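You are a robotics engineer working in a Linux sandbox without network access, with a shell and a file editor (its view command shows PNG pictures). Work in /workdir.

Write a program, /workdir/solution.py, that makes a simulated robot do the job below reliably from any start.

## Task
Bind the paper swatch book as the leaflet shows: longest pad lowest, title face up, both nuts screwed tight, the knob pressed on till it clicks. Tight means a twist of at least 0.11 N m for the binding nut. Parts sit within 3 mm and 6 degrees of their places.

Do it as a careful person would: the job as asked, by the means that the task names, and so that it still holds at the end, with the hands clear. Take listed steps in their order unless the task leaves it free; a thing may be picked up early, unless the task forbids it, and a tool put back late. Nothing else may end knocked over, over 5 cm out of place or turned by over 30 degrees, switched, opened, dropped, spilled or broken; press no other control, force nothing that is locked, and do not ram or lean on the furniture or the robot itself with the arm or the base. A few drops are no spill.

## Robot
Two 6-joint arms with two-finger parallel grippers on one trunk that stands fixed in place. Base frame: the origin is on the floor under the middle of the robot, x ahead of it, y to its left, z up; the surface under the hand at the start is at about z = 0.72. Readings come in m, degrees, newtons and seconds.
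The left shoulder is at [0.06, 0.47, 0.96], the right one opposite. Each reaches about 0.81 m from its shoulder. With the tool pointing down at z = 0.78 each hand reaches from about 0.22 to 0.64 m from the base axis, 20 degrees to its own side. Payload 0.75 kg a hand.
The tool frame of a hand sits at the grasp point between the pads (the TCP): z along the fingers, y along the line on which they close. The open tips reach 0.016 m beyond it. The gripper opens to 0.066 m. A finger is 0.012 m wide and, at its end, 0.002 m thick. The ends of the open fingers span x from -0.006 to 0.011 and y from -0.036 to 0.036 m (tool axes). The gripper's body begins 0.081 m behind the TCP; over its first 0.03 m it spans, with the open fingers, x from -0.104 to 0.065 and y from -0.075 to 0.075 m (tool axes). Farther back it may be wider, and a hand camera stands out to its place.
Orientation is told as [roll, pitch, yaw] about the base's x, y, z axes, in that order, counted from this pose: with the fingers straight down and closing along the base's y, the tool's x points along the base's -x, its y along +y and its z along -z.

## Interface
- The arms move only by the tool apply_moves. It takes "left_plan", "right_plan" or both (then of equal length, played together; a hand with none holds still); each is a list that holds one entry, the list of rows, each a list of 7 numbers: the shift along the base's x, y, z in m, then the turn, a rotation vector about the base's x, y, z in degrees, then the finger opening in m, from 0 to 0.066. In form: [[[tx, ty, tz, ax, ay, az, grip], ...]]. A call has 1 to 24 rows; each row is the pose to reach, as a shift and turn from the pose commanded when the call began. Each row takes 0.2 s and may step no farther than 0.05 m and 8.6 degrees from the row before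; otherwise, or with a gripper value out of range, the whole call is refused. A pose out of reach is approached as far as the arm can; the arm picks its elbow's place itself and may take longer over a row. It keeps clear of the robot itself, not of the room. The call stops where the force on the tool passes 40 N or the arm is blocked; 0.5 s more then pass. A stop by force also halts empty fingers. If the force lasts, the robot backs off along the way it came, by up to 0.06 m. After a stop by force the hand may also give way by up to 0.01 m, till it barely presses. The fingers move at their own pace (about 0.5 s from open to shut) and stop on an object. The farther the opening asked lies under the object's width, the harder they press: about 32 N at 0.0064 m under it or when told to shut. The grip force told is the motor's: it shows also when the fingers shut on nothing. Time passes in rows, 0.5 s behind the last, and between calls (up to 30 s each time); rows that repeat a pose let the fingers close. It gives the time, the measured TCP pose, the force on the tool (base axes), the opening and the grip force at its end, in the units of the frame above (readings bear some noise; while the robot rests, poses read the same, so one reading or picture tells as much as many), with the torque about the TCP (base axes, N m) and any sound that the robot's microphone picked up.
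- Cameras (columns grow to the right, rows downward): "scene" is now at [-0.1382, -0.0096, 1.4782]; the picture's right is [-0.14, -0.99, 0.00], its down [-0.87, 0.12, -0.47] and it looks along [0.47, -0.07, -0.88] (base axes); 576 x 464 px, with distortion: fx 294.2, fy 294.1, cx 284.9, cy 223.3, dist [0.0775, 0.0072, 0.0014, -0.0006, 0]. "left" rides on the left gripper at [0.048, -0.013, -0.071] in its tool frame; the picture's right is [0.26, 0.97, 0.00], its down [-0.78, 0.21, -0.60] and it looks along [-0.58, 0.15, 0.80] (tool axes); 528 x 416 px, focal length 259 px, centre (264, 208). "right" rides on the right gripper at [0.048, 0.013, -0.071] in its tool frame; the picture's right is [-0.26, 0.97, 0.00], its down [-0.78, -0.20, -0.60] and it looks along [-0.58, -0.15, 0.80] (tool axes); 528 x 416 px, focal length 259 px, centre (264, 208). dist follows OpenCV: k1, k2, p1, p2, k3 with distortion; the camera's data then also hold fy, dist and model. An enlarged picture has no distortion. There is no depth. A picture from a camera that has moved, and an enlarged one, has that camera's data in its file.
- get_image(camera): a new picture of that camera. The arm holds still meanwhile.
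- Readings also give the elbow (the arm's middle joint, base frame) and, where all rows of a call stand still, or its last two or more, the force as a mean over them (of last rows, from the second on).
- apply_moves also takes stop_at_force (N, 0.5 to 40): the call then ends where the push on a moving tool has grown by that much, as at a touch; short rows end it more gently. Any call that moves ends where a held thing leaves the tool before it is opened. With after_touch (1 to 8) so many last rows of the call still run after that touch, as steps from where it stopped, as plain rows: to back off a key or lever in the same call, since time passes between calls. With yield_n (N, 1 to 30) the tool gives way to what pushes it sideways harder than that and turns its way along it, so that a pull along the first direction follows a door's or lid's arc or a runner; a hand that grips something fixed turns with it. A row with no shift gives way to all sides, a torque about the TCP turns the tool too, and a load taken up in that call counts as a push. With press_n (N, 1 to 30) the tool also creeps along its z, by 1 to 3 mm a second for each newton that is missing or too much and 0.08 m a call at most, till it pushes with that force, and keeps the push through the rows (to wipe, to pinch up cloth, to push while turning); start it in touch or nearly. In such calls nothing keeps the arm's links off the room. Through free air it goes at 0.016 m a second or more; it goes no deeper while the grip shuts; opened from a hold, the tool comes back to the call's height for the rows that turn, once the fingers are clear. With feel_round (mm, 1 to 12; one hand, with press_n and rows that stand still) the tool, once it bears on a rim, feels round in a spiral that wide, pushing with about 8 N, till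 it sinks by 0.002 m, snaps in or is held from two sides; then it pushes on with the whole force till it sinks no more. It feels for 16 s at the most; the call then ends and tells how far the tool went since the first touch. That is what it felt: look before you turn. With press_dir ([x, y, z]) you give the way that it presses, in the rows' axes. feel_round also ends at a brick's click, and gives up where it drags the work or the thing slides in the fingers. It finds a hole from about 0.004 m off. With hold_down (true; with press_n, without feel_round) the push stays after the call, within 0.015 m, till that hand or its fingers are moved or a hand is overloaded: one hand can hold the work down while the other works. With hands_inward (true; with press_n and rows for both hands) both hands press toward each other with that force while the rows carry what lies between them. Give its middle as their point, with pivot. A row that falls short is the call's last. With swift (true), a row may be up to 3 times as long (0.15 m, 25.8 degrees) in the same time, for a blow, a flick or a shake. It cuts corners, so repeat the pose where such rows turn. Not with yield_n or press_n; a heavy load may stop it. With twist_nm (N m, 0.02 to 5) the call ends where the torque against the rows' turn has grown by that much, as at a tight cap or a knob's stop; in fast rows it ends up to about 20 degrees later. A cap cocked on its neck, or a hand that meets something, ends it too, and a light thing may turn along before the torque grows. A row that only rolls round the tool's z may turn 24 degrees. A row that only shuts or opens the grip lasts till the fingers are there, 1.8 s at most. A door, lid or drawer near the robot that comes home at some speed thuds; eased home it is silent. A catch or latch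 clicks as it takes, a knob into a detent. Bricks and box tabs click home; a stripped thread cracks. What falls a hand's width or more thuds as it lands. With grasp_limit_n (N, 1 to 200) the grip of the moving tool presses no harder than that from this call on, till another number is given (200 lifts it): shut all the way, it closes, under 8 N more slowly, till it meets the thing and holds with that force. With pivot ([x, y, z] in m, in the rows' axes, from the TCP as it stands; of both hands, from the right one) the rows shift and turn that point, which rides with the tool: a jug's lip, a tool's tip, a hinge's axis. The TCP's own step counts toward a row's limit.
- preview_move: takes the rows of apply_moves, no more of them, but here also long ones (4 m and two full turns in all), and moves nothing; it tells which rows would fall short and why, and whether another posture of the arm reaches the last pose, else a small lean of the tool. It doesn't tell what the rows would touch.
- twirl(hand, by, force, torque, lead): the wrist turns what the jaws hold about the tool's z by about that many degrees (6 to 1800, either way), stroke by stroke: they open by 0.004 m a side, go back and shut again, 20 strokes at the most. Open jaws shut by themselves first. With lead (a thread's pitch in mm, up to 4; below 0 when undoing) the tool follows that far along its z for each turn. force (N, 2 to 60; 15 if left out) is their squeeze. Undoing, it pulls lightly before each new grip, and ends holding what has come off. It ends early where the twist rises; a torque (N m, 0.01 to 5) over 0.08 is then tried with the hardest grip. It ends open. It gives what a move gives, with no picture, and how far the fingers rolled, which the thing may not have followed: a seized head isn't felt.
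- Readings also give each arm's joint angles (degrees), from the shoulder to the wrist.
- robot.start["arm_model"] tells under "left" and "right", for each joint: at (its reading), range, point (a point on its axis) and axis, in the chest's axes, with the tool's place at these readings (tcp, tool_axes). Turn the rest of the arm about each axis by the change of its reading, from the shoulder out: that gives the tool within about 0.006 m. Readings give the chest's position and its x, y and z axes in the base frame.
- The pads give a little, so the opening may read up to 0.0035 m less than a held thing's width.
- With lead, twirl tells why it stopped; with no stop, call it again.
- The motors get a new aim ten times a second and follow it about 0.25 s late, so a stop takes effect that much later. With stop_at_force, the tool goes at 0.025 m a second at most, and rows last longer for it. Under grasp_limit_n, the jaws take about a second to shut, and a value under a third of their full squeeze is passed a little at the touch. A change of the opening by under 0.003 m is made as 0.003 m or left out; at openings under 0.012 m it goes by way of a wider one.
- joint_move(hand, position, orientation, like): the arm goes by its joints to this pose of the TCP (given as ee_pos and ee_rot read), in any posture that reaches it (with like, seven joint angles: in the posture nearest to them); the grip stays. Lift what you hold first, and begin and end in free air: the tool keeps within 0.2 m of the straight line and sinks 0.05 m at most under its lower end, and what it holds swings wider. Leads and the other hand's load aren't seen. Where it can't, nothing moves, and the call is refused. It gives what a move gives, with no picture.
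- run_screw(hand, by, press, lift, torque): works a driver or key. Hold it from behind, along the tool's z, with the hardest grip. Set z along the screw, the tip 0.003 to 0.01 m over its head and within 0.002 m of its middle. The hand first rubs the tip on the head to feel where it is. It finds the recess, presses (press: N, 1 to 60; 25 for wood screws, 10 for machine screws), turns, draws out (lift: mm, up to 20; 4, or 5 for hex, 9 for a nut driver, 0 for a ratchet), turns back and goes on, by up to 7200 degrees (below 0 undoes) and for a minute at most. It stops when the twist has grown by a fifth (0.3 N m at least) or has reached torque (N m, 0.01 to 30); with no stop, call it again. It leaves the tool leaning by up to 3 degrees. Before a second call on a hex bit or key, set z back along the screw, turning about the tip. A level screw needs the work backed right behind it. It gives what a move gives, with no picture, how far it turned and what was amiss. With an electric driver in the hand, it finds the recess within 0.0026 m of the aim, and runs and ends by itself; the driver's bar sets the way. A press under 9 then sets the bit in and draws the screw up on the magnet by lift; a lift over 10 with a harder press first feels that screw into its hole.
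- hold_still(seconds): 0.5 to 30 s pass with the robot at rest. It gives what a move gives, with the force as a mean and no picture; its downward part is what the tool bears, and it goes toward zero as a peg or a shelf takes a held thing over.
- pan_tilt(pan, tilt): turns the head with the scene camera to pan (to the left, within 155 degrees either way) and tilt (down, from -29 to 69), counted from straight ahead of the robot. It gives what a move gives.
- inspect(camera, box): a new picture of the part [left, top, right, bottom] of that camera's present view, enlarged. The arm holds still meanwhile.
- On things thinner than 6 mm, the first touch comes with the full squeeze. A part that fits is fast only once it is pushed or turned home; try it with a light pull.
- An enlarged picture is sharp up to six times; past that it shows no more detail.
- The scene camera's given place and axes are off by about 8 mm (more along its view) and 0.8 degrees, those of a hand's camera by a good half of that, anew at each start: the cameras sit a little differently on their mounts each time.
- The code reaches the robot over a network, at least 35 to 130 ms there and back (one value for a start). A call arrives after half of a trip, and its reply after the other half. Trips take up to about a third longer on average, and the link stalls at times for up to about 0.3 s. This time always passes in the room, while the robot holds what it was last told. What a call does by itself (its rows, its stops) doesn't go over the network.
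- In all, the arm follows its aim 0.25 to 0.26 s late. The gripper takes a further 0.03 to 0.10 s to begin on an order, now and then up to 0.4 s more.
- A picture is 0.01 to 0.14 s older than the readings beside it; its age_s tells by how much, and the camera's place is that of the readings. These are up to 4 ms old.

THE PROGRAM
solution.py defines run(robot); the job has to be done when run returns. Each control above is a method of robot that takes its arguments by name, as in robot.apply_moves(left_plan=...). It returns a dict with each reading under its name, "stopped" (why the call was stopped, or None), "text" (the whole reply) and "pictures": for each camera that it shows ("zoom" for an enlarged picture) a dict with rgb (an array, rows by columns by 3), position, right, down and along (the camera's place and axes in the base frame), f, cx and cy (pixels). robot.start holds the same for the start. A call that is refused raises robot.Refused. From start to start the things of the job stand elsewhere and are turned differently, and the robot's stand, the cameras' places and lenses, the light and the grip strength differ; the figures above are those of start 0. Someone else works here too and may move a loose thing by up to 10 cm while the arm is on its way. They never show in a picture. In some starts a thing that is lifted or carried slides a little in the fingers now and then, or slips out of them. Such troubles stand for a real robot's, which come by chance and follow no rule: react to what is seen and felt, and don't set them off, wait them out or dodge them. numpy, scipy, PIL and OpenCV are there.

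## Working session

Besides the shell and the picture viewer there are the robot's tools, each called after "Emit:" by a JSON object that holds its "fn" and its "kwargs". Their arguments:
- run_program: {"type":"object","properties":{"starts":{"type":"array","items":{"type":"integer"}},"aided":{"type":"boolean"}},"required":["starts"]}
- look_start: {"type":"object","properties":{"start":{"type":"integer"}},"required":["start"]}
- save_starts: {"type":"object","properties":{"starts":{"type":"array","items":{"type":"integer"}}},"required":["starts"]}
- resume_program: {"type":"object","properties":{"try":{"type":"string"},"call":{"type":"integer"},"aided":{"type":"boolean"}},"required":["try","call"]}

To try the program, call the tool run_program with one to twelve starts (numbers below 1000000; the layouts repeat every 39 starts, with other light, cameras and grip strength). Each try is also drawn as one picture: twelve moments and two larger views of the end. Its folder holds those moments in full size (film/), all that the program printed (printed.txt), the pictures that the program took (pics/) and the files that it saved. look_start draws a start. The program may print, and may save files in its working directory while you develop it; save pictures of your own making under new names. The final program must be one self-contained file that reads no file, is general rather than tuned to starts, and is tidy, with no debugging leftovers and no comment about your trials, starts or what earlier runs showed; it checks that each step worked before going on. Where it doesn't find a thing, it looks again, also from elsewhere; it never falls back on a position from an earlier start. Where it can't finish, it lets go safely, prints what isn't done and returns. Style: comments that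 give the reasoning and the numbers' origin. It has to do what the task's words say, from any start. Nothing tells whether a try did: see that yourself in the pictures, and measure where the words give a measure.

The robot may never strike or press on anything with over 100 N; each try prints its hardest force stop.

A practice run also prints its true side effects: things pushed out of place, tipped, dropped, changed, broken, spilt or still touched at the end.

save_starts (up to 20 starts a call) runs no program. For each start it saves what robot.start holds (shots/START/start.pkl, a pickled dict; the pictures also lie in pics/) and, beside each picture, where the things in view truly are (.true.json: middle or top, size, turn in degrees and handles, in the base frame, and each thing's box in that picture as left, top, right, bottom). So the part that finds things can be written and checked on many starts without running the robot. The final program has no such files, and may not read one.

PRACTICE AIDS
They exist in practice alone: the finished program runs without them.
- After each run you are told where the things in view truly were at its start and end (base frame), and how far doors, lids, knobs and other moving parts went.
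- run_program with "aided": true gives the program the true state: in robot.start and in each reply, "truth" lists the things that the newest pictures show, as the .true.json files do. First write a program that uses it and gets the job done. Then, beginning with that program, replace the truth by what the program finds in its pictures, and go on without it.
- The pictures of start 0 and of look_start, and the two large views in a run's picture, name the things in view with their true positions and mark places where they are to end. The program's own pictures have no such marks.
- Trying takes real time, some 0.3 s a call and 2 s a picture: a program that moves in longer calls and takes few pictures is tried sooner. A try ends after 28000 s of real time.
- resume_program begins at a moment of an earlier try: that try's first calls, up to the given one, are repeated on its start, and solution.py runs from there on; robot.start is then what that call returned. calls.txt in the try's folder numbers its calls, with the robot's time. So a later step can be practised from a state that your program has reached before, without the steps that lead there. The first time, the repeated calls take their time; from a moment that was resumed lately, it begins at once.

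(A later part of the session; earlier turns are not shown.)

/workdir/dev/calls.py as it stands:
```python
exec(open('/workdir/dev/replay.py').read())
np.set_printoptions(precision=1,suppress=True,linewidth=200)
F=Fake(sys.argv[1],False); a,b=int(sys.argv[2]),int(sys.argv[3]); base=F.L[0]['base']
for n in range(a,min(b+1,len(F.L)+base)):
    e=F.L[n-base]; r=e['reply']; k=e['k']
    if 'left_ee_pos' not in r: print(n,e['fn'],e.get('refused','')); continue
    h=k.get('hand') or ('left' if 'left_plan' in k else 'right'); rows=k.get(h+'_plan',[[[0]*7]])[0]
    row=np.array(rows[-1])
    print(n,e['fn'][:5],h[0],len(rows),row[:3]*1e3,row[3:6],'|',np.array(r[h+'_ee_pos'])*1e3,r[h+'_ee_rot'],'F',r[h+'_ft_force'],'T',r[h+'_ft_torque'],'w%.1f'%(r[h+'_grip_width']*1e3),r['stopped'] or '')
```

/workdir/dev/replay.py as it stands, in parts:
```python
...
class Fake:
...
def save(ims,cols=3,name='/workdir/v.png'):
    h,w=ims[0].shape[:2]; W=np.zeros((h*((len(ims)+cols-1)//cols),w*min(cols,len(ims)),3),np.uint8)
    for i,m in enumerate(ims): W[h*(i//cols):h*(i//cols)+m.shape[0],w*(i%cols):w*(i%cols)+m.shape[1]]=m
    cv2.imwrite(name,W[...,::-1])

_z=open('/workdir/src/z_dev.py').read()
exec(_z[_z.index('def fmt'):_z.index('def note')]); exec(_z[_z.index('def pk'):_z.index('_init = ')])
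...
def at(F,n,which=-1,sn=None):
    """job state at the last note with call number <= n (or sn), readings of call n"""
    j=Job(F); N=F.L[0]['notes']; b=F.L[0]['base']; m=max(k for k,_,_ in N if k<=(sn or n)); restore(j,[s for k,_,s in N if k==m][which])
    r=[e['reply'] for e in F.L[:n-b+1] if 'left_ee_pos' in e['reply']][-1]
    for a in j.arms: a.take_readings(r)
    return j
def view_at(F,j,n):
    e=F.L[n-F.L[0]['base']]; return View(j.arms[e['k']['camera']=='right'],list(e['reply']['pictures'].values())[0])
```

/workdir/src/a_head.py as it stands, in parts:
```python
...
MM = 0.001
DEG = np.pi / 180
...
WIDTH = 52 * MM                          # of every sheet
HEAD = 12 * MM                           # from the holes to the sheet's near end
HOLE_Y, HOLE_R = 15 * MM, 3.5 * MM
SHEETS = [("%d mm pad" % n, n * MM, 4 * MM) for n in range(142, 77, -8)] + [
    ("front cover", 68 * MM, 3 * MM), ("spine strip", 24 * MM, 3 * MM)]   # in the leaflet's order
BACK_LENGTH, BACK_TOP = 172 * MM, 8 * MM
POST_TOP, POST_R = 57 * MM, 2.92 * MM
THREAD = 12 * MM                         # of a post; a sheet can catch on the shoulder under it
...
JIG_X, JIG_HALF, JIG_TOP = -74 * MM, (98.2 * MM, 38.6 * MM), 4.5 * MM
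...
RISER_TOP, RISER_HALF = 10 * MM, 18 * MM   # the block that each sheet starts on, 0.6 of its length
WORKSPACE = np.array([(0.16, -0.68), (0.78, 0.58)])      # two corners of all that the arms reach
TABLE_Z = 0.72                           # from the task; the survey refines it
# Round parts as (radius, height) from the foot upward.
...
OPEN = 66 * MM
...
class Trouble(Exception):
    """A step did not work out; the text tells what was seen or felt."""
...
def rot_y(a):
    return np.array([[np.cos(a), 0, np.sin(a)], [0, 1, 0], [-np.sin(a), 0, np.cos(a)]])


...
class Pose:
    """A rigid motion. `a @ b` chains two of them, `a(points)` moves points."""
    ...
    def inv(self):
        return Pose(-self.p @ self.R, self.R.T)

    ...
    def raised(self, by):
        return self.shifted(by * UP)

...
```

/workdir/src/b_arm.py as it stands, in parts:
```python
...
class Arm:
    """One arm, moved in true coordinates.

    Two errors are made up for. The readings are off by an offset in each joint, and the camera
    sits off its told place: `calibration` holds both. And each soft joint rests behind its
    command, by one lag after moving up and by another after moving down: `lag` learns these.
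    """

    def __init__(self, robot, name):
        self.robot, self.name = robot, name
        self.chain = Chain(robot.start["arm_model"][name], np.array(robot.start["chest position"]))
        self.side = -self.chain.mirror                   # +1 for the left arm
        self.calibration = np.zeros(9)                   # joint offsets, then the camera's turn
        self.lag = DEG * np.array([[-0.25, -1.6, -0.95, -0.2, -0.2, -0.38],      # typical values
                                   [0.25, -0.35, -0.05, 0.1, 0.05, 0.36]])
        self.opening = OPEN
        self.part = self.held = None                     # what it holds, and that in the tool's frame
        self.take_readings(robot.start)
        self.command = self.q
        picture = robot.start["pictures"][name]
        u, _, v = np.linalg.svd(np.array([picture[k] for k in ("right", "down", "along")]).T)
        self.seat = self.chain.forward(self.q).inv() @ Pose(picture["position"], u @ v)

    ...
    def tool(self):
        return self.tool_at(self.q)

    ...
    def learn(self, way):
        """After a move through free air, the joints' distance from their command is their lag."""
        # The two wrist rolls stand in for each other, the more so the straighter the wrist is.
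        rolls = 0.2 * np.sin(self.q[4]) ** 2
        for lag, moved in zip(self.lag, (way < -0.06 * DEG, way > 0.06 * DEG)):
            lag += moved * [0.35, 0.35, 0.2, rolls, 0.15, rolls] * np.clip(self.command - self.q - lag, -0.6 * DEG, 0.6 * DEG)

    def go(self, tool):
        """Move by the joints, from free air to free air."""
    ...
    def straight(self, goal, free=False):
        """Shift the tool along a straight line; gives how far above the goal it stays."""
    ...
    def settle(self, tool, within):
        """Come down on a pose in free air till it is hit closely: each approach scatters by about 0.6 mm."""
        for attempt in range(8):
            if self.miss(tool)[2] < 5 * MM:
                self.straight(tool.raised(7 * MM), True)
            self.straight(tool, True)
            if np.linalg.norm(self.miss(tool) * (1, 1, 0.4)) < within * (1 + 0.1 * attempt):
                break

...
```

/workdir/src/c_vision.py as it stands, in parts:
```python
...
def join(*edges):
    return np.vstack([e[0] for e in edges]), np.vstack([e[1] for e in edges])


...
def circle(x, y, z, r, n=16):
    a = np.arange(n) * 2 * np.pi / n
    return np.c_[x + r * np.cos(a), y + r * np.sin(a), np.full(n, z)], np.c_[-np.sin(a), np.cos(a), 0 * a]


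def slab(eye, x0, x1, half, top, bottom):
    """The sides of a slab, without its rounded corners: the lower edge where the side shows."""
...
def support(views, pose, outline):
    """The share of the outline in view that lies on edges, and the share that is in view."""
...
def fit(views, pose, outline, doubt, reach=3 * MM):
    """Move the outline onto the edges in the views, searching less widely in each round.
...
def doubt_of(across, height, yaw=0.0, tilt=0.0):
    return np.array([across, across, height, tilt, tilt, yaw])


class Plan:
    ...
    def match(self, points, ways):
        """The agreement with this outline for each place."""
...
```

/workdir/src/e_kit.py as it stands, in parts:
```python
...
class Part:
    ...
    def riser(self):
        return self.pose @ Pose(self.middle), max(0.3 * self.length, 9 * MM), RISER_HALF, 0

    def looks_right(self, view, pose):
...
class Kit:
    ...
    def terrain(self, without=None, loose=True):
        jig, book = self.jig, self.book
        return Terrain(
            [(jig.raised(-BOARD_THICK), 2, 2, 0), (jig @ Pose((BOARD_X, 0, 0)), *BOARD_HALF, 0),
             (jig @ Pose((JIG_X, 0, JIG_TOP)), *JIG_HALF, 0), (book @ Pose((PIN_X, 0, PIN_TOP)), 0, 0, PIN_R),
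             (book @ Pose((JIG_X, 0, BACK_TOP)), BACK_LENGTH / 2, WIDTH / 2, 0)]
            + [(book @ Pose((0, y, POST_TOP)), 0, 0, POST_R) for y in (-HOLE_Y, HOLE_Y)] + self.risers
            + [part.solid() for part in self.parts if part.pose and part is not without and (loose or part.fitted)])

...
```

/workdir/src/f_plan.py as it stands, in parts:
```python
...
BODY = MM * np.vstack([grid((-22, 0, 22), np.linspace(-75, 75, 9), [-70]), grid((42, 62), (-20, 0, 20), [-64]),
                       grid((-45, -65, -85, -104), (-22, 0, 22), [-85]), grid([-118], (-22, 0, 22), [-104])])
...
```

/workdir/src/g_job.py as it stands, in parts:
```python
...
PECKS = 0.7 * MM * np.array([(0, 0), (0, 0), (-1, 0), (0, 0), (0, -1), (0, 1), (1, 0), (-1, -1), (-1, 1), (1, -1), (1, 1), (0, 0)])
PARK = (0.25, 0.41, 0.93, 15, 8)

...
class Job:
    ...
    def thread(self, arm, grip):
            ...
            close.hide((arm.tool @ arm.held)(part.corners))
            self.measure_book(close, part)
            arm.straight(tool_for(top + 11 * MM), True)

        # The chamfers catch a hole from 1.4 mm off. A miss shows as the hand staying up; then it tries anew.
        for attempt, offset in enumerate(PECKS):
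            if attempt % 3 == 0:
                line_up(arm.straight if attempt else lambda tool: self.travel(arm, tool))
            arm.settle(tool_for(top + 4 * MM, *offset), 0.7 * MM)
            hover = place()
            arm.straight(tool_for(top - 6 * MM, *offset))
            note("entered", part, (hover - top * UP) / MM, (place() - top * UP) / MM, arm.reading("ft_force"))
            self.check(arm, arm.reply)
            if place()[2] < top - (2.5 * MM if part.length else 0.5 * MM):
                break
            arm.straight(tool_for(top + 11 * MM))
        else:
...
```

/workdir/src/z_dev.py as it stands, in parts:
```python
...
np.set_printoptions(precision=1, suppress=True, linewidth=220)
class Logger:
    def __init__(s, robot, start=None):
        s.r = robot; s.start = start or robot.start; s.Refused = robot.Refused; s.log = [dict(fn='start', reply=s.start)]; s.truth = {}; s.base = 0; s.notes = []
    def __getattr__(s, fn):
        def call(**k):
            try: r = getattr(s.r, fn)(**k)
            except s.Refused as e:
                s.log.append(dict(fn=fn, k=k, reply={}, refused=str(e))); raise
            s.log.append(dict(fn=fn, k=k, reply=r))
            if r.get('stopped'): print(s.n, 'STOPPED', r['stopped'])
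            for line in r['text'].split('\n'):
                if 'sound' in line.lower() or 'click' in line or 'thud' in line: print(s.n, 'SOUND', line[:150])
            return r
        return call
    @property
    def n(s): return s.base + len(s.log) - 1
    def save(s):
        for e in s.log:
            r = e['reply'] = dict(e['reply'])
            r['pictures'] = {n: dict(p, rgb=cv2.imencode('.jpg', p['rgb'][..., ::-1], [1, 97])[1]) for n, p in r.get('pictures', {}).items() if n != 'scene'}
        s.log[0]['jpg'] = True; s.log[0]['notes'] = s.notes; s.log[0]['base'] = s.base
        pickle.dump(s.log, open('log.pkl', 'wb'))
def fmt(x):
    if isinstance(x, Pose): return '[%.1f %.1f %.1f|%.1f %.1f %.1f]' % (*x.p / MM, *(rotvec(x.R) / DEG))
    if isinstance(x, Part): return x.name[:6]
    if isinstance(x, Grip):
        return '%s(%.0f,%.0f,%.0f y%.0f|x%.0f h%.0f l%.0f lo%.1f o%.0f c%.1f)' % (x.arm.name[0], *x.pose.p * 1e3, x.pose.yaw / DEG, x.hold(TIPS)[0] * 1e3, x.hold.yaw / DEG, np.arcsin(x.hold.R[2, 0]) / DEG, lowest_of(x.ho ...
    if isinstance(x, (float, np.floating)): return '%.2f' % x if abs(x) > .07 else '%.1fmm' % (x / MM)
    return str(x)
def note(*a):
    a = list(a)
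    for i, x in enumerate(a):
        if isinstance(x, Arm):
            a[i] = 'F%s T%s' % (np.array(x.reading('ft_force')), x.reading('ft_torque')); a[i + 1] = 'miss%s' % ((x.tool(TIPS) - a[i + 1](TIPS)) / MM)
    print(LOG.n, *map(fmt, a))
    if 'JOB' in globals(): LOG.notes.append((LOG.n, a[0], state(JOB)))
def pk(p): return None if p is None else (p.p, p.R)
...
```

View /workdir/v.png

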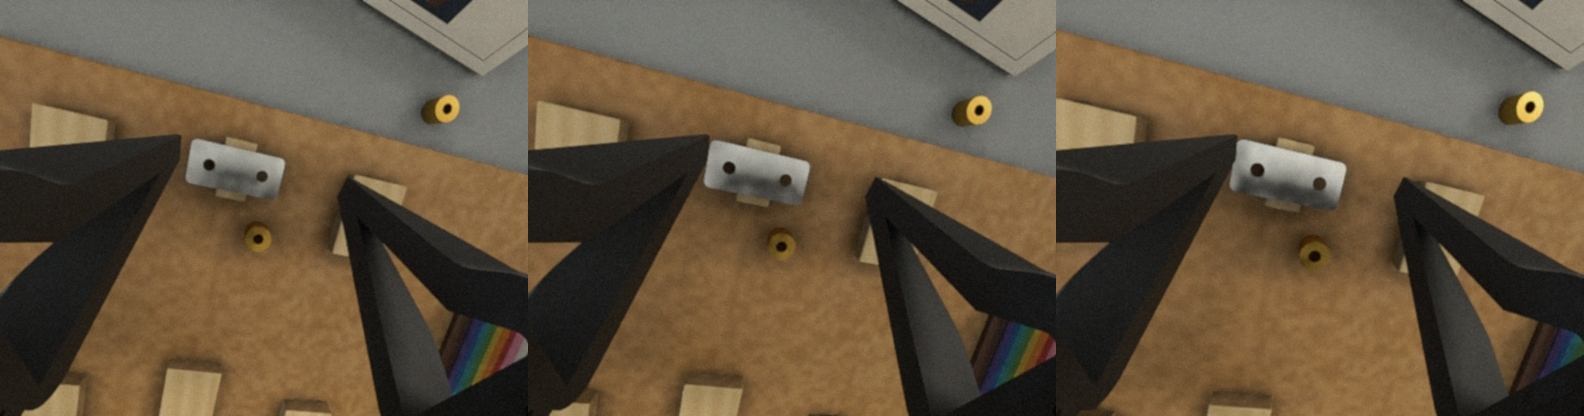

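```bash
cd /workdir && python3 dev/calls.py 025_start11 335 348; python3 - <<'E'
exec(open('/workdir/dev/replay.py').read())
import re,collections
for d in('025_start11','025_start20','025_start5'):
    F=Fake(d,False)
    for n,e in enumerate(F.L):
        for l in e['reply'].get('text','').split('\n'):
            if not re.match(r'(left|right)_|time_s|chest|head pan|(left|right) joints allow|picture|"?(left|right|zoom)',l) and l.strip(): print(d,n,l[:260])
E
```

```text
335 apply l 2 [0. 0. 0.] [0. 0. 0.] | [499.3 142.5 749.1] [-1.7, 17.9, 179.1] F [-2.0, 2.2, 2.8] T [0.12, 0.07, -0.04] w50.8 
336 apply l 16 [-190.7 -180.9   27.3] [-0.3 -0.2  0.1] | [317.1 -33.2 770.8] [-2.4, 18.6, 179.4] F [-0.8, 4.3, 0.1] T [0.04, 0.14, -0.03] w50.8 
337 get_image 
338 apply l 4 [ -1.5  -1.1 -16.8] [0.4 1.  0. ] | [317.  -36.3 767.3] [-2.0, 17.8, 179.2] F [-1.0, 11.3, 9.5] T [-0.06, 1.16, -0.34] w50.8 
339 apply l 3 [-3.9  4.5 -6.7] [ 1.   0.4 -0.2] | [317.6 -37.4 766.7] [-2.0, 17.7, 179.2] F [2.9, -3.2, 6.2] T [0.03, 0.88, -0.16] w50.8 
340 apply l 3 [-2.2 -0.  -2.1] [ 0.2  0.1 -0.1] | [317.5 -37.3 766.6] [-2.1, 17.7, 179.0] F [2.9, -3.5, 4.7] T [0.08, 0.62, -0.17] w50.8 
341 apply l 3 [-2.1  0.  -2. ] [ 0.2  0.  -0.2] | [317.7 -38.2 765.9] [-2.3, 17.5, 178.9] F [3.5, -4.1, 6.3] T [0.02, 0.97, -0.05] w50.8 
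342 apply l 3 [ 0.4 -7.  19.6] [-1.9 -0.7 -0.2] | [316.3 -39.  767.5] [-2.3, 17.5, 178.8] F [7.5, -13.5, -4.4] T [0.06, 0.19, -0.04] w50.8 
343 apply l 3 [-1.9 -0.5 -0.5] [ 0.  -0.  -0.2] | [315.8 -39.2 768.7] [-2.5, 17.7, 178.4] F [6.1, -9.8, -2.4] T [0.0, 0.37, -0.16] w50.8 
344 apply l 3 [ -3.5   5.5 -18.6] [ 1.7  0.6 -0.1] | [315.3 -39.6 768.6] [-2.3, 17.5, 178.5] F [3.7, -2.6, 2.9] T [-0.02, 0.28, -0.21] w50.8 
345 apply l 3 [-0.7 -2.7  6.5] [-0.7 -0.3 -0.1] | [315.4 -40.  769. ] [-1.9, 17.9, 178.7] F [8.0, -11.1, 2.3] T [0.14, 1.0, 0.0] w50.8 
346 apply l 4 [ -2.2   2.2 -15.5] [ 0.7  0.2 -0.1] | [311.5 -44.9 773.3] [-2.0, 17.9, 178.5] F [1.3, 0.2, 5.9] T [-0.03, 0.65, -0.07] w50.8 
347 apply l 2 [0. 0. 0.] [0. 0. 0.] | [312.  -44.2 773.3] [-2.2, 17.9, 178.5] F [1.7, -0.1, 0.2] T [0.05, 0.11, 0.0] w65.8 
348 apply l 7 [ 13.2 -14.8  79.6] [-2.9 -0.8 -0.3] | [315.7 -55.8 826.1] [-1.5, 17.7, 177.6] F [-1.2, 0.7, -4.4] T [-0.1, -0.08, 0.05] w65.8 
025_start11 4 taken
025_start11 6 taken
025_start11 8 taken
025_start11 10 taken
025_start11 12 taken
025_start11 14 taken
025_start11 16 taken
025_start11 18 taken
025_start11 20 taken
025_start11 22 taken
025_start11 25 taken
025_start11 27 taken
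025_start11 29 taken
025_start11 31 taken
025_start11 33 taken
025_start11 35 taken
025_start11 37 taken
025_start11 39 taken
025_start11 41 taken
025_start11 43 taken
025_start11 48 taken
025_start11 56 taken
025_start11 58 taken
025_start11 62 2.19 times; it has an f, cx and cy of its own
025_start11 63 taken
025_start11 96 taken
025_start11 99 taken
025_start11 105 taken
025_start11 107 taken
025_start11 111 2.20 times; it has an f, cx and cy of its own
025_start11 112 taken
025_start11 132 taken
025_start11 136 taken
025_start11 142 taken
025_start11 144 taken
025_start11 148 2.20 times; it has an f, cx and cy of its own
025_start11 149 taken
025_start11 172 taken
025_start11 177 taken
025_start11 189 taken
025_start11 192 taken
025_start11 196 taken
025_start11 209 taken
025_start11 211 taken
025_start11 213 taken
025_start11 217 2.20 times; it has an f, cx and cy of its own
025_start11 218 taken
025_start11 230 taken
025_start11 233 taken
025_start11 237 taken
025_start11 239 taken
025_start11 243 2.20 times; it has an f, cx and cy of its own
025_start11 244 taken
025_start11 268 taken
025_start11 271 taken
025_start11 277 taken
025_start11 279 taken
025_start11 283 2.20 times; it has an f, cx and cy of its own
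025_start11 284 taken
025_start11 321 taken
025_start11 325 taken
025_start11 331 taken
025_start11 333 taken
025_start11 337 taken
025_start11 353 taken
025_start11 357 taken
025_start11 361 taken
025_start11 365 taken
025_start11 370 taken
025_start11 374 2.20 times; it has an f, cx and cy of its own
025_start11 375 taken
025_start11 398 taken
025_start11 401 taken
025_start11 403 taken
025_start11 406 taken
025_start11 410 2.20 times; it has an f, cx and cy of its own
025_start11 411 taken
025_start11 434 taken
025_start11 437 taken
025_start11 441 taken
025_start11 443 taken
025_start11 447 2.20 times; it has an f, cx and cy of its own
025_start11 448 taken
025_start11 458 taken
025_start11 461 taken
025_start11 465 taken
025_start11 468 taken
025_start11 472 2.20 times; it has an f, cx and cy of its own
025_start11 473 taken
025_start11 495 taken
025_start11 500 taken
025_start11 509 taken
025_start11 512 taken
025_start11 517 taken
025_start11 519 taken
025_start11 522 taken
025_start11 531 taken
025_start11 534 taken
025_start11 539 taken
025_start11 542 taken
025_start11 551 taken
025_start11 554 taken
025_start11 559 taken
025_start11 562 taken
025_start11 571 taken
025_start11 574 taken
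025_start11 579 taken
025_start11 582 taken
025_start11 592 taken
025_start11 595 taken
025_start11 600 taken
025_start11 603 taken
025_start11 615 taken
025_start11 618 taken
025_start11 622 taken
025_start11 637 taken
025_start11 642 taken
025_start11 647 taken
025_start11 651 taken
025_start11 653 taken
025_start11 659 taken
025_start11 663 taken
025_start11 667 taken
025_start11 669 taken
025_start11 677 taken
025_start11 679 taken
025_start20 4 taken
025_start20 6 taken
025_start20 8 taken
025_start20 10 taken
025_start20 12 taken
025_start20 14 taken
025_start20 16 taken
025_start20 18 taken
025_start20 20 taken
025_start20 22 taken
025_start20 25 taken
025_start20 27 taken
025_start20 29 taken
025_start20 31 taken
025_start20 33 taken
025_start20 35 taken
025_start20 37 taken
025_start20 39 taken
025_start20 41 taken
025_start20 43 taken
025_start20 47 taken
025_start20 57 taken
025_start20 59 taken
025_start20 63 2.20 times; it has an f, cx and cy of its own
025_start20 64 taken
025_start20 84 taken
025_start20 89 taken
025_start20 95 taken
025_start20 97 taken
025_start20 101 2.20 times; it has an f, cx and cy of its own
025_start20 102 taken
025_start20 122 taken
025_start20 125 taken
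025_start20 131 taken
025_start20 133 taken
025_start20 137 2.20 times; it has an f, cx and cy of its own
025_start20 138 taken
025_start20 161 taken
025_start20 166 taken
025_start20 170 taken
025_start20 172 taken
025_start20 176 2.20 times; it has an f, cx and cy of its own
025_start20 177 taken
025_start20 201 taken
025_start20 204 taken
025_start20 210 taken
025_start20 212 taken
025_start20 216 2.20 times; it has an f, cx and cy of its own
025_start20 217 taken
025_start20 237 taken
025_start20 242 taken
025_start20 252 taken
025_start20 254 taken
025_start20 258 2.20 times; it has an f, cx and cy of its own
025_start20 259 taken
025_start20 273 taken
025_start20 278 taken
025_start20 284 taken
025_start20 287 taken
025_start20 291 2.20 times; it has an f, cx and cy of its own
025_start20 292 taken
025_start20 313 taken
025_start20 316 taken
025_start20 318 taken
025_start20 321 taken
025_start20 325 2.20 times; it has an f, cx and cy of its own
025_start20 326 taken
025_start20 336 taken
025_start20 341 taken
025_start20 347 taken
025_start20 350 taken
025_start20 354 2.20 times; it has an f, cx and cy of its own
025_start20 355 taken
025_start20 367 taken
025_start20 370 taken
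025_start20 374 taken
025_start20 376 taken
025_start20 380 2.20 times; it has an f, cx and cy of its own
025_start20 381 taken
025_start20 398 taken
025_start20 403 taken
025_start20 405 taken
025_start20 407 taken
025_start20 411 2.20 times; it has an f, cx and cy of its own
025_start20 426 taken
025_start5 4 taken
025_start5 6 taken
025_start5 8 taken
025_start5 10 taken
025_start5 12 taken
025_start5 14 taken
025_start5 16 taken
025_start5 18 taken
025_start5 20 taken
025_start5 22 taken
025_start5 25 taken
025_start5 27 taken
025_start5 29 taken
025_start5 31 taken
025_start5 33 taken
025_start5 35 taken
025_start5 37 taken
025_start5 39 taken
025_start5 41 taken
025_start5 43 taken
025_start5 48 taken
025_start5 50 taken
025_start5 52 taken
025_start5 56 taken
025_start5 73 taken
025_start5 75 taken
025_start5 78 taken
025_start5 83 2.20 times; it has an f, cx and cy of its own
025_start5 84 taken
025_start5 97 taken
025_start5 100 taken
025_start5 106 taken
025_start5 108 taken
025_start5 112 2.20 times; it has an f, cx and cy of its own
025_start5 113 taken
025_start5 142 taken
025_start5 145 taken
025_start5 151 taken
025_start5 153 taken
025_start5 157 2.20 times; it has an f, cx and cy of its own
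025_start5 158 taken
025_start5 171 taken
025_start5 176 taken
025_start5 180 taken
025_start5 182 taken
025_start5 186 taken
025_start5 204 taken
025_start5 206 taken
025_start5 209 taken
025_start5 214 2.19 times; it has an f, cx and cy of its own
025_start5 215 taken
025_start5 248 taken
025_start5 251 taken
025_start5 255 taken
025_start5 257 taken
025_start5 261 2.20 times; it has an f, cx and cy of its own
025_start5 262 taken
025_start5 276 taken
025_start5 279 taken
025_start5 287 taken
025_start5 289 taken
025_start5 293 2.20 times; it has an f, cx and cy of its own
025_start5 294 taken
025_start5 314 taken
025_start5 318 taken
025_start5 324 taken
025_start5 327 taken
025_start5 332 taken
025_start5 346 taken
025_start5 350 taken
025_start5 353 taken
025_start5 357 2.20 times; it has an f, cx and cy of its own
025_start5 358 taken
025_start5 380 taken
025_start5 384 taken
025_start5 390 taken
025_start5 392 taken
025_start5 396 taken
025_start5 405 taken
025_start5 413 taken
025_start5 415 taken
025_start5 419 2.20 times; it has an f, cx and cy of its own
025_start5 420 taken
025_start5 429 taken
025_start5 432 taken
025_start5 436 taken
025_start5 438 taken
025_start5 442 2.20 times; it has an f, cx and cy of its own
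025_start5 443 taken
025_start5 450 taken
025_start5 453 taken
025_start5 455 taken
025_start5 457 taken
025_start5 461 2.20 times; it has an f, cx and cy of its own
025_start5 462 taken
025_start5 473 taken
025_start5 477 taken
025_start5 479 taken
025_start5 482 taken
025_start5 486 taken
025_start5 497 taken
025_start5 501 taken
025_start5 504 taken
025_start5 508 2.20 times; it has an f, cx and cy of its own
025_start5 525 taken
```

```bash
cd /workdir && sed -n '/^32[0-9] plan/,/^372/p' runs/025_start11/printed.txt | cut -c1-160; sed -n '338,339p' runs/025_start11/calls.txt; ls runs/025_start11/film | tr '\n' ' '; python3 - <<'E'
exec(open('/workdir/dev/replay.py').read())
F=Fake('025_start11')
im=cv2.imread('runs/025_start11/film/07_436s.png')[...,::-1]; print(im.shape)
save([list(F.L[n]['reply']['pictures'].values())[0]['rgb'] for n in(337,353)]+[cv2.resize(im[100:400,0:380],(528,416))])
for n in (336,338,341): print(F.L[n]['reply']['left_joint angles'],F.L[n]['reply']['left_elbow'])
E
```

```text
321 plan 94 mm  l(542,132,742 y-0|x-34 h0 l20 lo-2.5 o66 c0.0) l(348,-47,742 y-0|x-34 h0 l20 lo-2.5 o66 c0.0)
325 confirm 94 mm  [541.9 131.8 741.6|-0.0 -0.0 -0.5] 0.93 1.00
331 confirm 94 mm  [542.0 131.6 741.4|-0.0 -0.0 -0.5] 0.95 1.00
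333 confirm 94 mm  [541.8 131.6 741.1|-0.0 -0.0 -0.5] 0.90 1.00
335 grip 94 mm  50.8mm [0.1 0.3 0.8|-0.0 -0.2 -0.0]
337 held 94 mm  [356.1 -43.4 763.0|-0.2 -1.1 0.1] 0.97 [0.4 -0.2 0.4|-0.2 -1.0 -0.0]
348 plan 94 mm  r(348,-47,742 y-0|x-4 h0 l15 lo-2.5 o66 c0.0) r(466,-177,768 y-0|x-4 h0 l15 lo-2.5 o66 c0.0)
353 confirm 94 mm  [350.6 -48.9 740.1|-0.0 -0.0 -0.4] 0.35 1.00
the 94 mm pad is not where it was seen; trying again
357 plan 94 mm  r(351,-54,742 y-1|x-5 h0 l15 lo0.0 o66 c0.0) r(466,-177,768 y-0|x-5 h0 l15 lo0.0 o66 c0.0)
361 confirm 94 mm  [350.3 -55.4 740.5|0.0 -0.0 -0.8] 0.93 1.00
365 confirm 94 mm  [350.7 -55.3 740.3|0.0 -0.0 -0.7] 0.98 1.00
370 confirm 94 mm  [350.8 -55.4 740.0|0.0 -0.0 -0.8] 0.97 1.00
372 grip 94 mm  51.4mm [1.6 -3.5 7.6|-0.7 0.1 -0.2]
338 429.2 s apply_moves
339 430.2 s apply_moves
00_0s.png 01_34s.png 02_90s.png 03_113s.png 04_159s.png 05_226s.png 06_315s.png 07_436s.png 08_601s.png 09_707s.png 10_828s.png 11_967s.png (400, 640, 3)
[69.3, 53.5, 0.0, 62.4, -21.0, 61.2, -101.2] [0.1581, 0.211, 1.091]
[69.1, 54.3, 0.0, 61.3, -19.8, 61.1, -102.2] [0.1589, 0.21, 1.087]
[69.0, 55.0, 0.0, 60.1, -19.5, 61.9, -102.9] [0.16, 0.2089, 1.0831]
```

View /workdir/v.png

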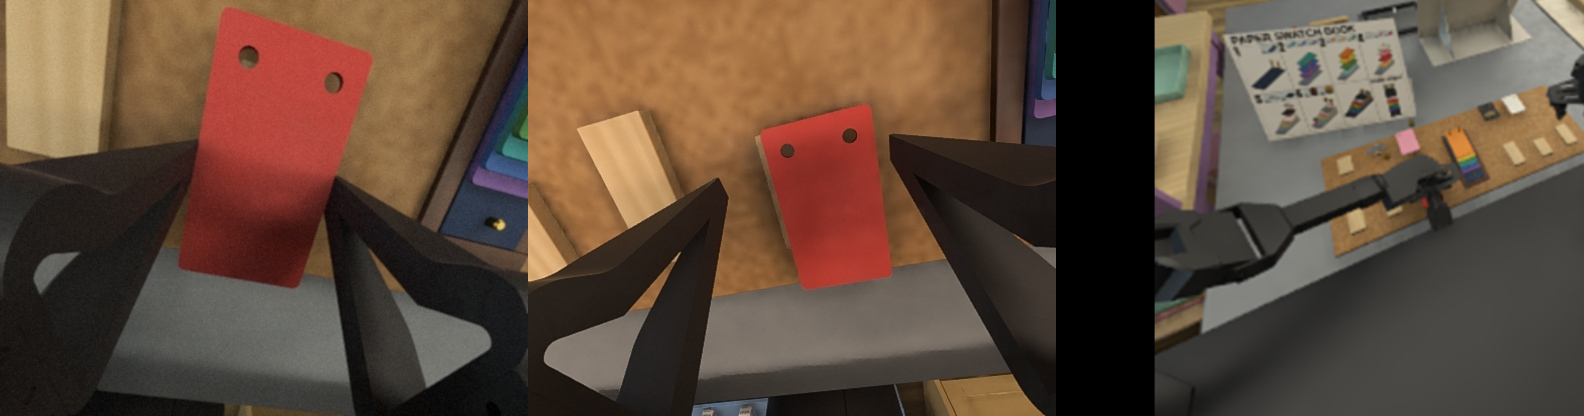

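```bash
cd /workdir && python3 - <<'E'
exec(open('/workdir/dev/replay.py').read())
import json
F=Fake('025_start11',False); j=at(F,341); a=j.arms[0]; B=a.tool(BODY); print((B[-12:]*1e3).round())
ims=[]
for s in(0,11,20):
    d=pickle.load(open('shots/%d/start.pkl'%s,'rb')); p=d['pictures']['scene']; im=np.ascontiguousarray(p['rgb'])
    R=np.array([p[k] for k in('right','down','along')]); K=np.array([[p['f'],0,p['cx']],[0,p.get('fy',p['f']),p['cy']],[0,0,1.]])
    im=cv2.resize(im,None,fx=1,fy=1)
    for x,z,c in((.2,.83,(255,0,0)),(.22,.83,(0,255,0)),(.18,.83,(0,0,255))):
        P=np.array([(x,y,z) for y in np.linspace(-.6,.6,25)]); u=cv2.projectPoints((P-p['position'])@R.T,np.zeros(3),np.zeros(3),K,np.array(p['dist'],float))[0][:,0]
        for q in u: cv2.circle(im,tuple(np.int32(q)),1,c,-1)
    ims.append(im)
h=min(i.shape[0] for i in ims); w=min(i.shape[1] for i in ims); print([i.shape for i in ims])
save([i[:h,:w] for i in ims])
E
```

```text
[[225. -26. 829.]
 [225. -48. 829.]
 [225. -70. 830.]
 [207. -25. 823.]
 [206. -47. 823.]
 [206. -69. 823.]
 [189. -25. 817.]
 [188. -47. 817.]
 [188. -69. 817.]
 [169. -25. 830.]
 [169. -47. 830.]
 [169. -69. 830.]]
[(464, 576, 3), (464, 576, 3), (464, 576, 3)]
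```

View /workdir/v.png

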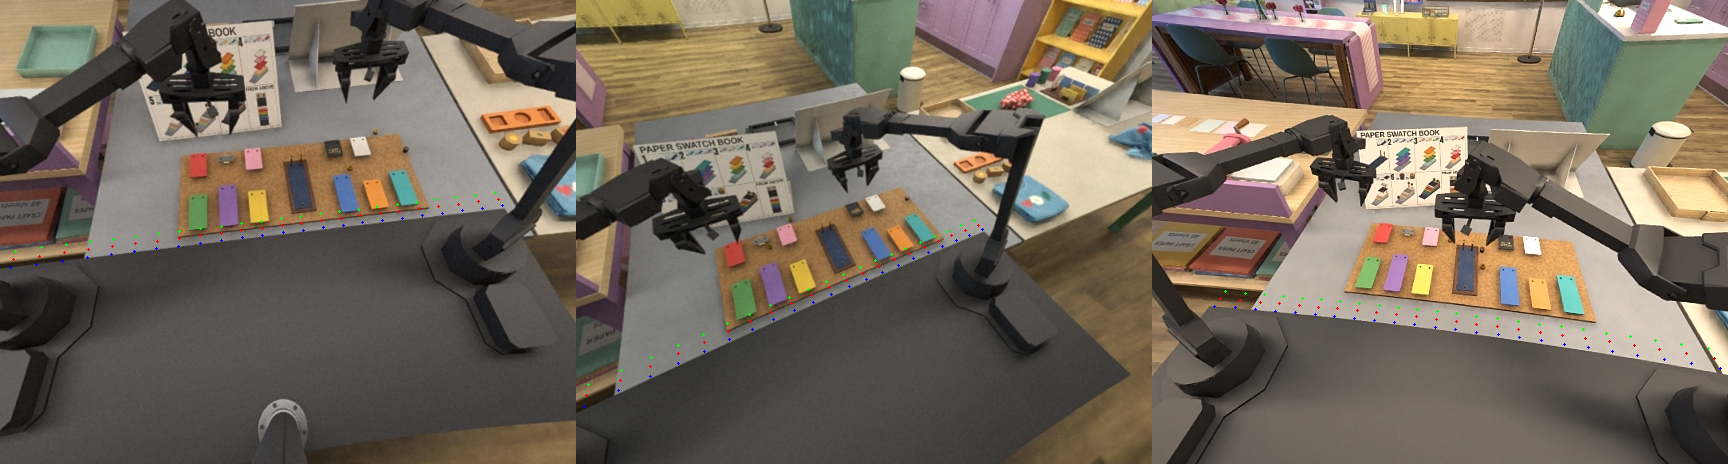

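```bash
cd /workdir
python3 - <<'E'
p='src/a_head.py'; s=open(p).read()
s=s.replace('n * MM, 4 * MM) for n','n * MM, 3.9 * MM) for n').replace("172 * MM, 8 * MM","172 * MM, 6 * MM").replace("POST_TOP, POST_R = 57 * MM","POST_TOP, POST_R = 57.8 * MM")
s=s.replace('''TABLE_Z = 0.72 ''','''STAND_X, STAND_Z = 0.175, 0.835          # the front edge of the plate that carries the arms
TABLE_Z = 0.72 ''')
open(p,'w').write(s)
p='src/e_kit.py'; s=open(p).read()
s=s.replace('''        return self.pose @ Pose(self.middle), max(0.3 * self.length, 9 * MM), RISER_HALF, 0
''','''        """The block that a sheet starts on; the short strip's lies crosswise."""
        half = (0.3 * self.length, RISER_HALF) if self.length > WIDTH else (RISER_HALF, 9 * MM)
        return self.pose @ Pose(self.middle), *half, 0
''')
s=s.replace('''             (book @ Pose((JIG_X, 0, BACK_TOP)), BACK_LENGTH / 2, WIDTH / 2, 0)]''','''             (book @ Pose((JIG_X, 0, BACK_TOP)), BACK_LENGTH / 2, WIDTH / 2, 0), (Pose((0, 0, STAND_Z)), STAND_X, 1, 0)]''')
open(p,'w').write(s)
p='src/b_arm.py'; s=open(p).read()
old=s[s.index('        self.lag = DEG'):s.index('        self.opening = OPEN')]
s=s.replace(old,'        self.lag = self.TYPICAL_LAG.copy()\n')
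s=s.replace('''    `lag` learns these.
''','XX')
s=s.replace('''after moving down: `lag` learns these.
    """
''','''after moving down: `lag` learns these.
    """
    TYPICAL_LAG = DEG * np.array([[-0.25, -1.7, -0.95, -0.2, -0.2, -0.38], [0.25, -0.4, -0.1, 0.1, 0.05, 0.36]])
    LAG_SPREAD = DEG * np.array([0.35, 0.7, 0.45, 0.25, 0.2, 0.25])
''')
s=s.replace(''' -0.6 * DEG, 0.6 * DEG)
''',''' -0.6 * DEG, 0.6 * DEG)
        self.lag = np.clip(self.lag, self.TYPICAL_LAG - self.LAG_SPREAD, self.TYPICAL_LAG + self.LAG_SPREAD)
''')
s=s.replace('''            self.straight(tool, True)
            if np''','''            if self.straight(tool, True) > 4 * MM and attempt:
                raise Trouble("something keeps the %s hand from coming down" % self.name)
            if np''')
open(p,'w').write(s)
p='src/z_dev.py'; s=open(p).read()
s=s.replace("    print(LOG.n, *map(fmt, a))\n","    print(LOG.n, *map(fmt, a), file=NOTES, flush=True)\n    if 'LOUD' in globals(): _print(LOG.n, *map(fmt, a))\n")
s=s.replace("class Logger:","""NOTES = open('notes.txt', 'w'); _print = print
def print(*a, file=None, **k):
    if file is None: _print(*a, **k); a = ('>>', LOG.n if 'LOG' in globals() else '') + a
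    _print(*a, file=NOTES, flush=True)
class Logger:""")
open(p,'w').write(s)
p='src/g_job.py'; s=open(p).read()
s=s.replace("PARK = (0.25, 0.41, 0.93, 15, 8)","PARK = (0.27, 0.41, 0.95, 15, 8)").replace("*offset), 0.7 * MM)","*offset), 0.9 * MM)")
open(p,'w').write(s)
E
cat > dev/t17.py <<'E'
exec(open('/workdir/dev/replay.py').read())
for d in('025_start11','025_start5','025_start20'):
    F=Fake(d); out=[]
    for n,name,_ in F.L[0]['notes']:
        if name!='seated': continue
        j=at(F,n,which=0); part=[p for p in j.kit.sheets if not p.fitted][0]; v=view_at(F,j,n)
        seat=j.kit.book.raised(-.8*MM)@j.kit.seat(part)
        outline = lambda eye: join(*slab(eye, HEAD - part.length, HEAD, WIDTH / 2, part.height, part.height))
        res=[]
        for h in(0,4,8):
            hung=seat@Pose((0,0,h*MM),rot_y(-h*MM/max(part.length-HEAD,.04)))
            pose=fit([v],hung,outline,doubt_of(MM,.5*MM,1.5*DEG,.3*DEG),1.5*MM); res.append(support([v],pose,outline)[0])
        pose=fit([v],seat,outline,doubt_of(MM,2*MM,1.5*DEG,2*DEG),2*MM)
        print(n,part.name[:5],np.array(res),fmt(seat.inv()@pose),'%.2f'%support([v],pose,outline)[0])
E
python3 dev/t17.py
```

```text
96 142 m [0.97 0.96 0.73] [1.0 0.1 0.8|0.1 -0.5 0.1] 0.98
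132 134 m [0.97 0.96 0.64] [1.5 0.3 0.6|-0.4 0.8 0.2] 0.96
172 126 m [0.98 0.97 0.62] [-0.1 -0.1 1.5|-0.7 -0.0 0.2] 0.98
230 118 m [0.99 0.99 0.78] [0.8 -0.3 1.5|0.1 -0.7 -0.1] 0.99
268 110 m [0.98 0.96 0.74] [-0.3 -0.1 1.8|0.3 -0.6 -0.1] 0.98
321 102 m [0.99 0.9  0.68] [1.5 0.6 0.1|-1.1 2.4 0.2] 0.84
398 94 mm [0.99 0.86 0.76] [0.9 0.2 1.2|-0.1 0.2 -0.1] 0.99
434 86 mm [1.   1.   0.86] [0.9 0.9 1.9|0.3 -0.8 -0.1] 1.00
458 78 mm [1.   0.86 0.76] [0.1 0.0 1.5|0.2 -0.7 0.0] 1.00
495 front [0.54 0.99 0.78] [0.7 -0.5 4.0|0.4 -4.2 -0.3] 0.99
97 142 m [0.99 0.98 0.71] [-0.6 -0.6 0.4|0.1 -0.3 0.0] 0.99
142 134 m [0.96 0.94 0.71] [1.1 0.7 2.0|0.1 -0.9 -0.1] 0.97
171 126 m [0.96 0.8  0.64] [-0.1 -0.8 0.8|-2.9 0.2 0.1] 0.90
248 118 m [0.97 0.92 0.71] [1.1 0.7 0.8|0.2 -0.6 0.1] 0.97
276 110 m [0.98 0.96 0.78] [0.2 -0.8 1.3|0.1 -0.4 -0.2] 0.98
314 102 m [0.66 0.68 0.53] [0.4 0.5 2.6|-0.3 -1.3 0.2] 0.69
380 94 mm [1.  0.7 0.8] [1.2 -0.3 1.0|0.3 0.3 -0.2] 0.99
429 86 mm [1.   0.82 0.88] [1.3 -0.3 0.9|-0.2 -0.2 -0.0] 1.00
450 78 mm [1.   0.84 0.84] [0.6 0.7 0.9|0.1 -0.3 0.1] 1.00
473 front [0.88 1.   0.84] [0.2 -0.5 3.6|-0.1 -3.4 0.1] 1.00
525 spine [1.   1.   0.95] [0.3 0.6 0.7|-0.1 0.4 0.2] 1.00
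84 142 m [0.97 0.98 0.69] [0.2 0.2 1.2|-1.0 -0.2 -0.1] 0.98
122 134 m [0.98 0.93 0.89] [0.4 0.9 1.0|0.2 -0.8 0.2] 0.98
161 126 m [0.98 0.98 0.8 ] [0.7 0.1 1.9|0.3 -1.0 -0.2] 0.98
201 118 m [0.98 0.98 0.69] [-0.3 -1.9 2.1|-0.6 -0.3 -0.9] 0.98
237 110 m [1.   0.96 0.75] [0.7 -1.0 1.8|-1.0 -0.8 -0.0] 1.00
273 102 m [0.99 0.94 0.76] [0.1 0.1 1.2|0.0 -0.6 0.1] 0.99
313 94 mm [0.93 0.9  0.76] [0.6 -0.8 2.3|-1.0 -1.5 0.2] 0.96
336 86 mm [1.   0.99 0.81] [0.7 -0.5 1.4|-0.5 -0.9 0.3] 1.00
367 78 mm [1.   0.95 0.86] [1.0 0.2 1.4|0.4 -1.1 0.1] 1.00
398 front [0.71 0.84 0.78] [0.1 0.8 2.5|0.2 -3.2 -0.2] 0.81
426 spine [1.   0.89 0.82] [-0.1 0.4 2.5|1.7 -2.5 0.1] 1.00
```

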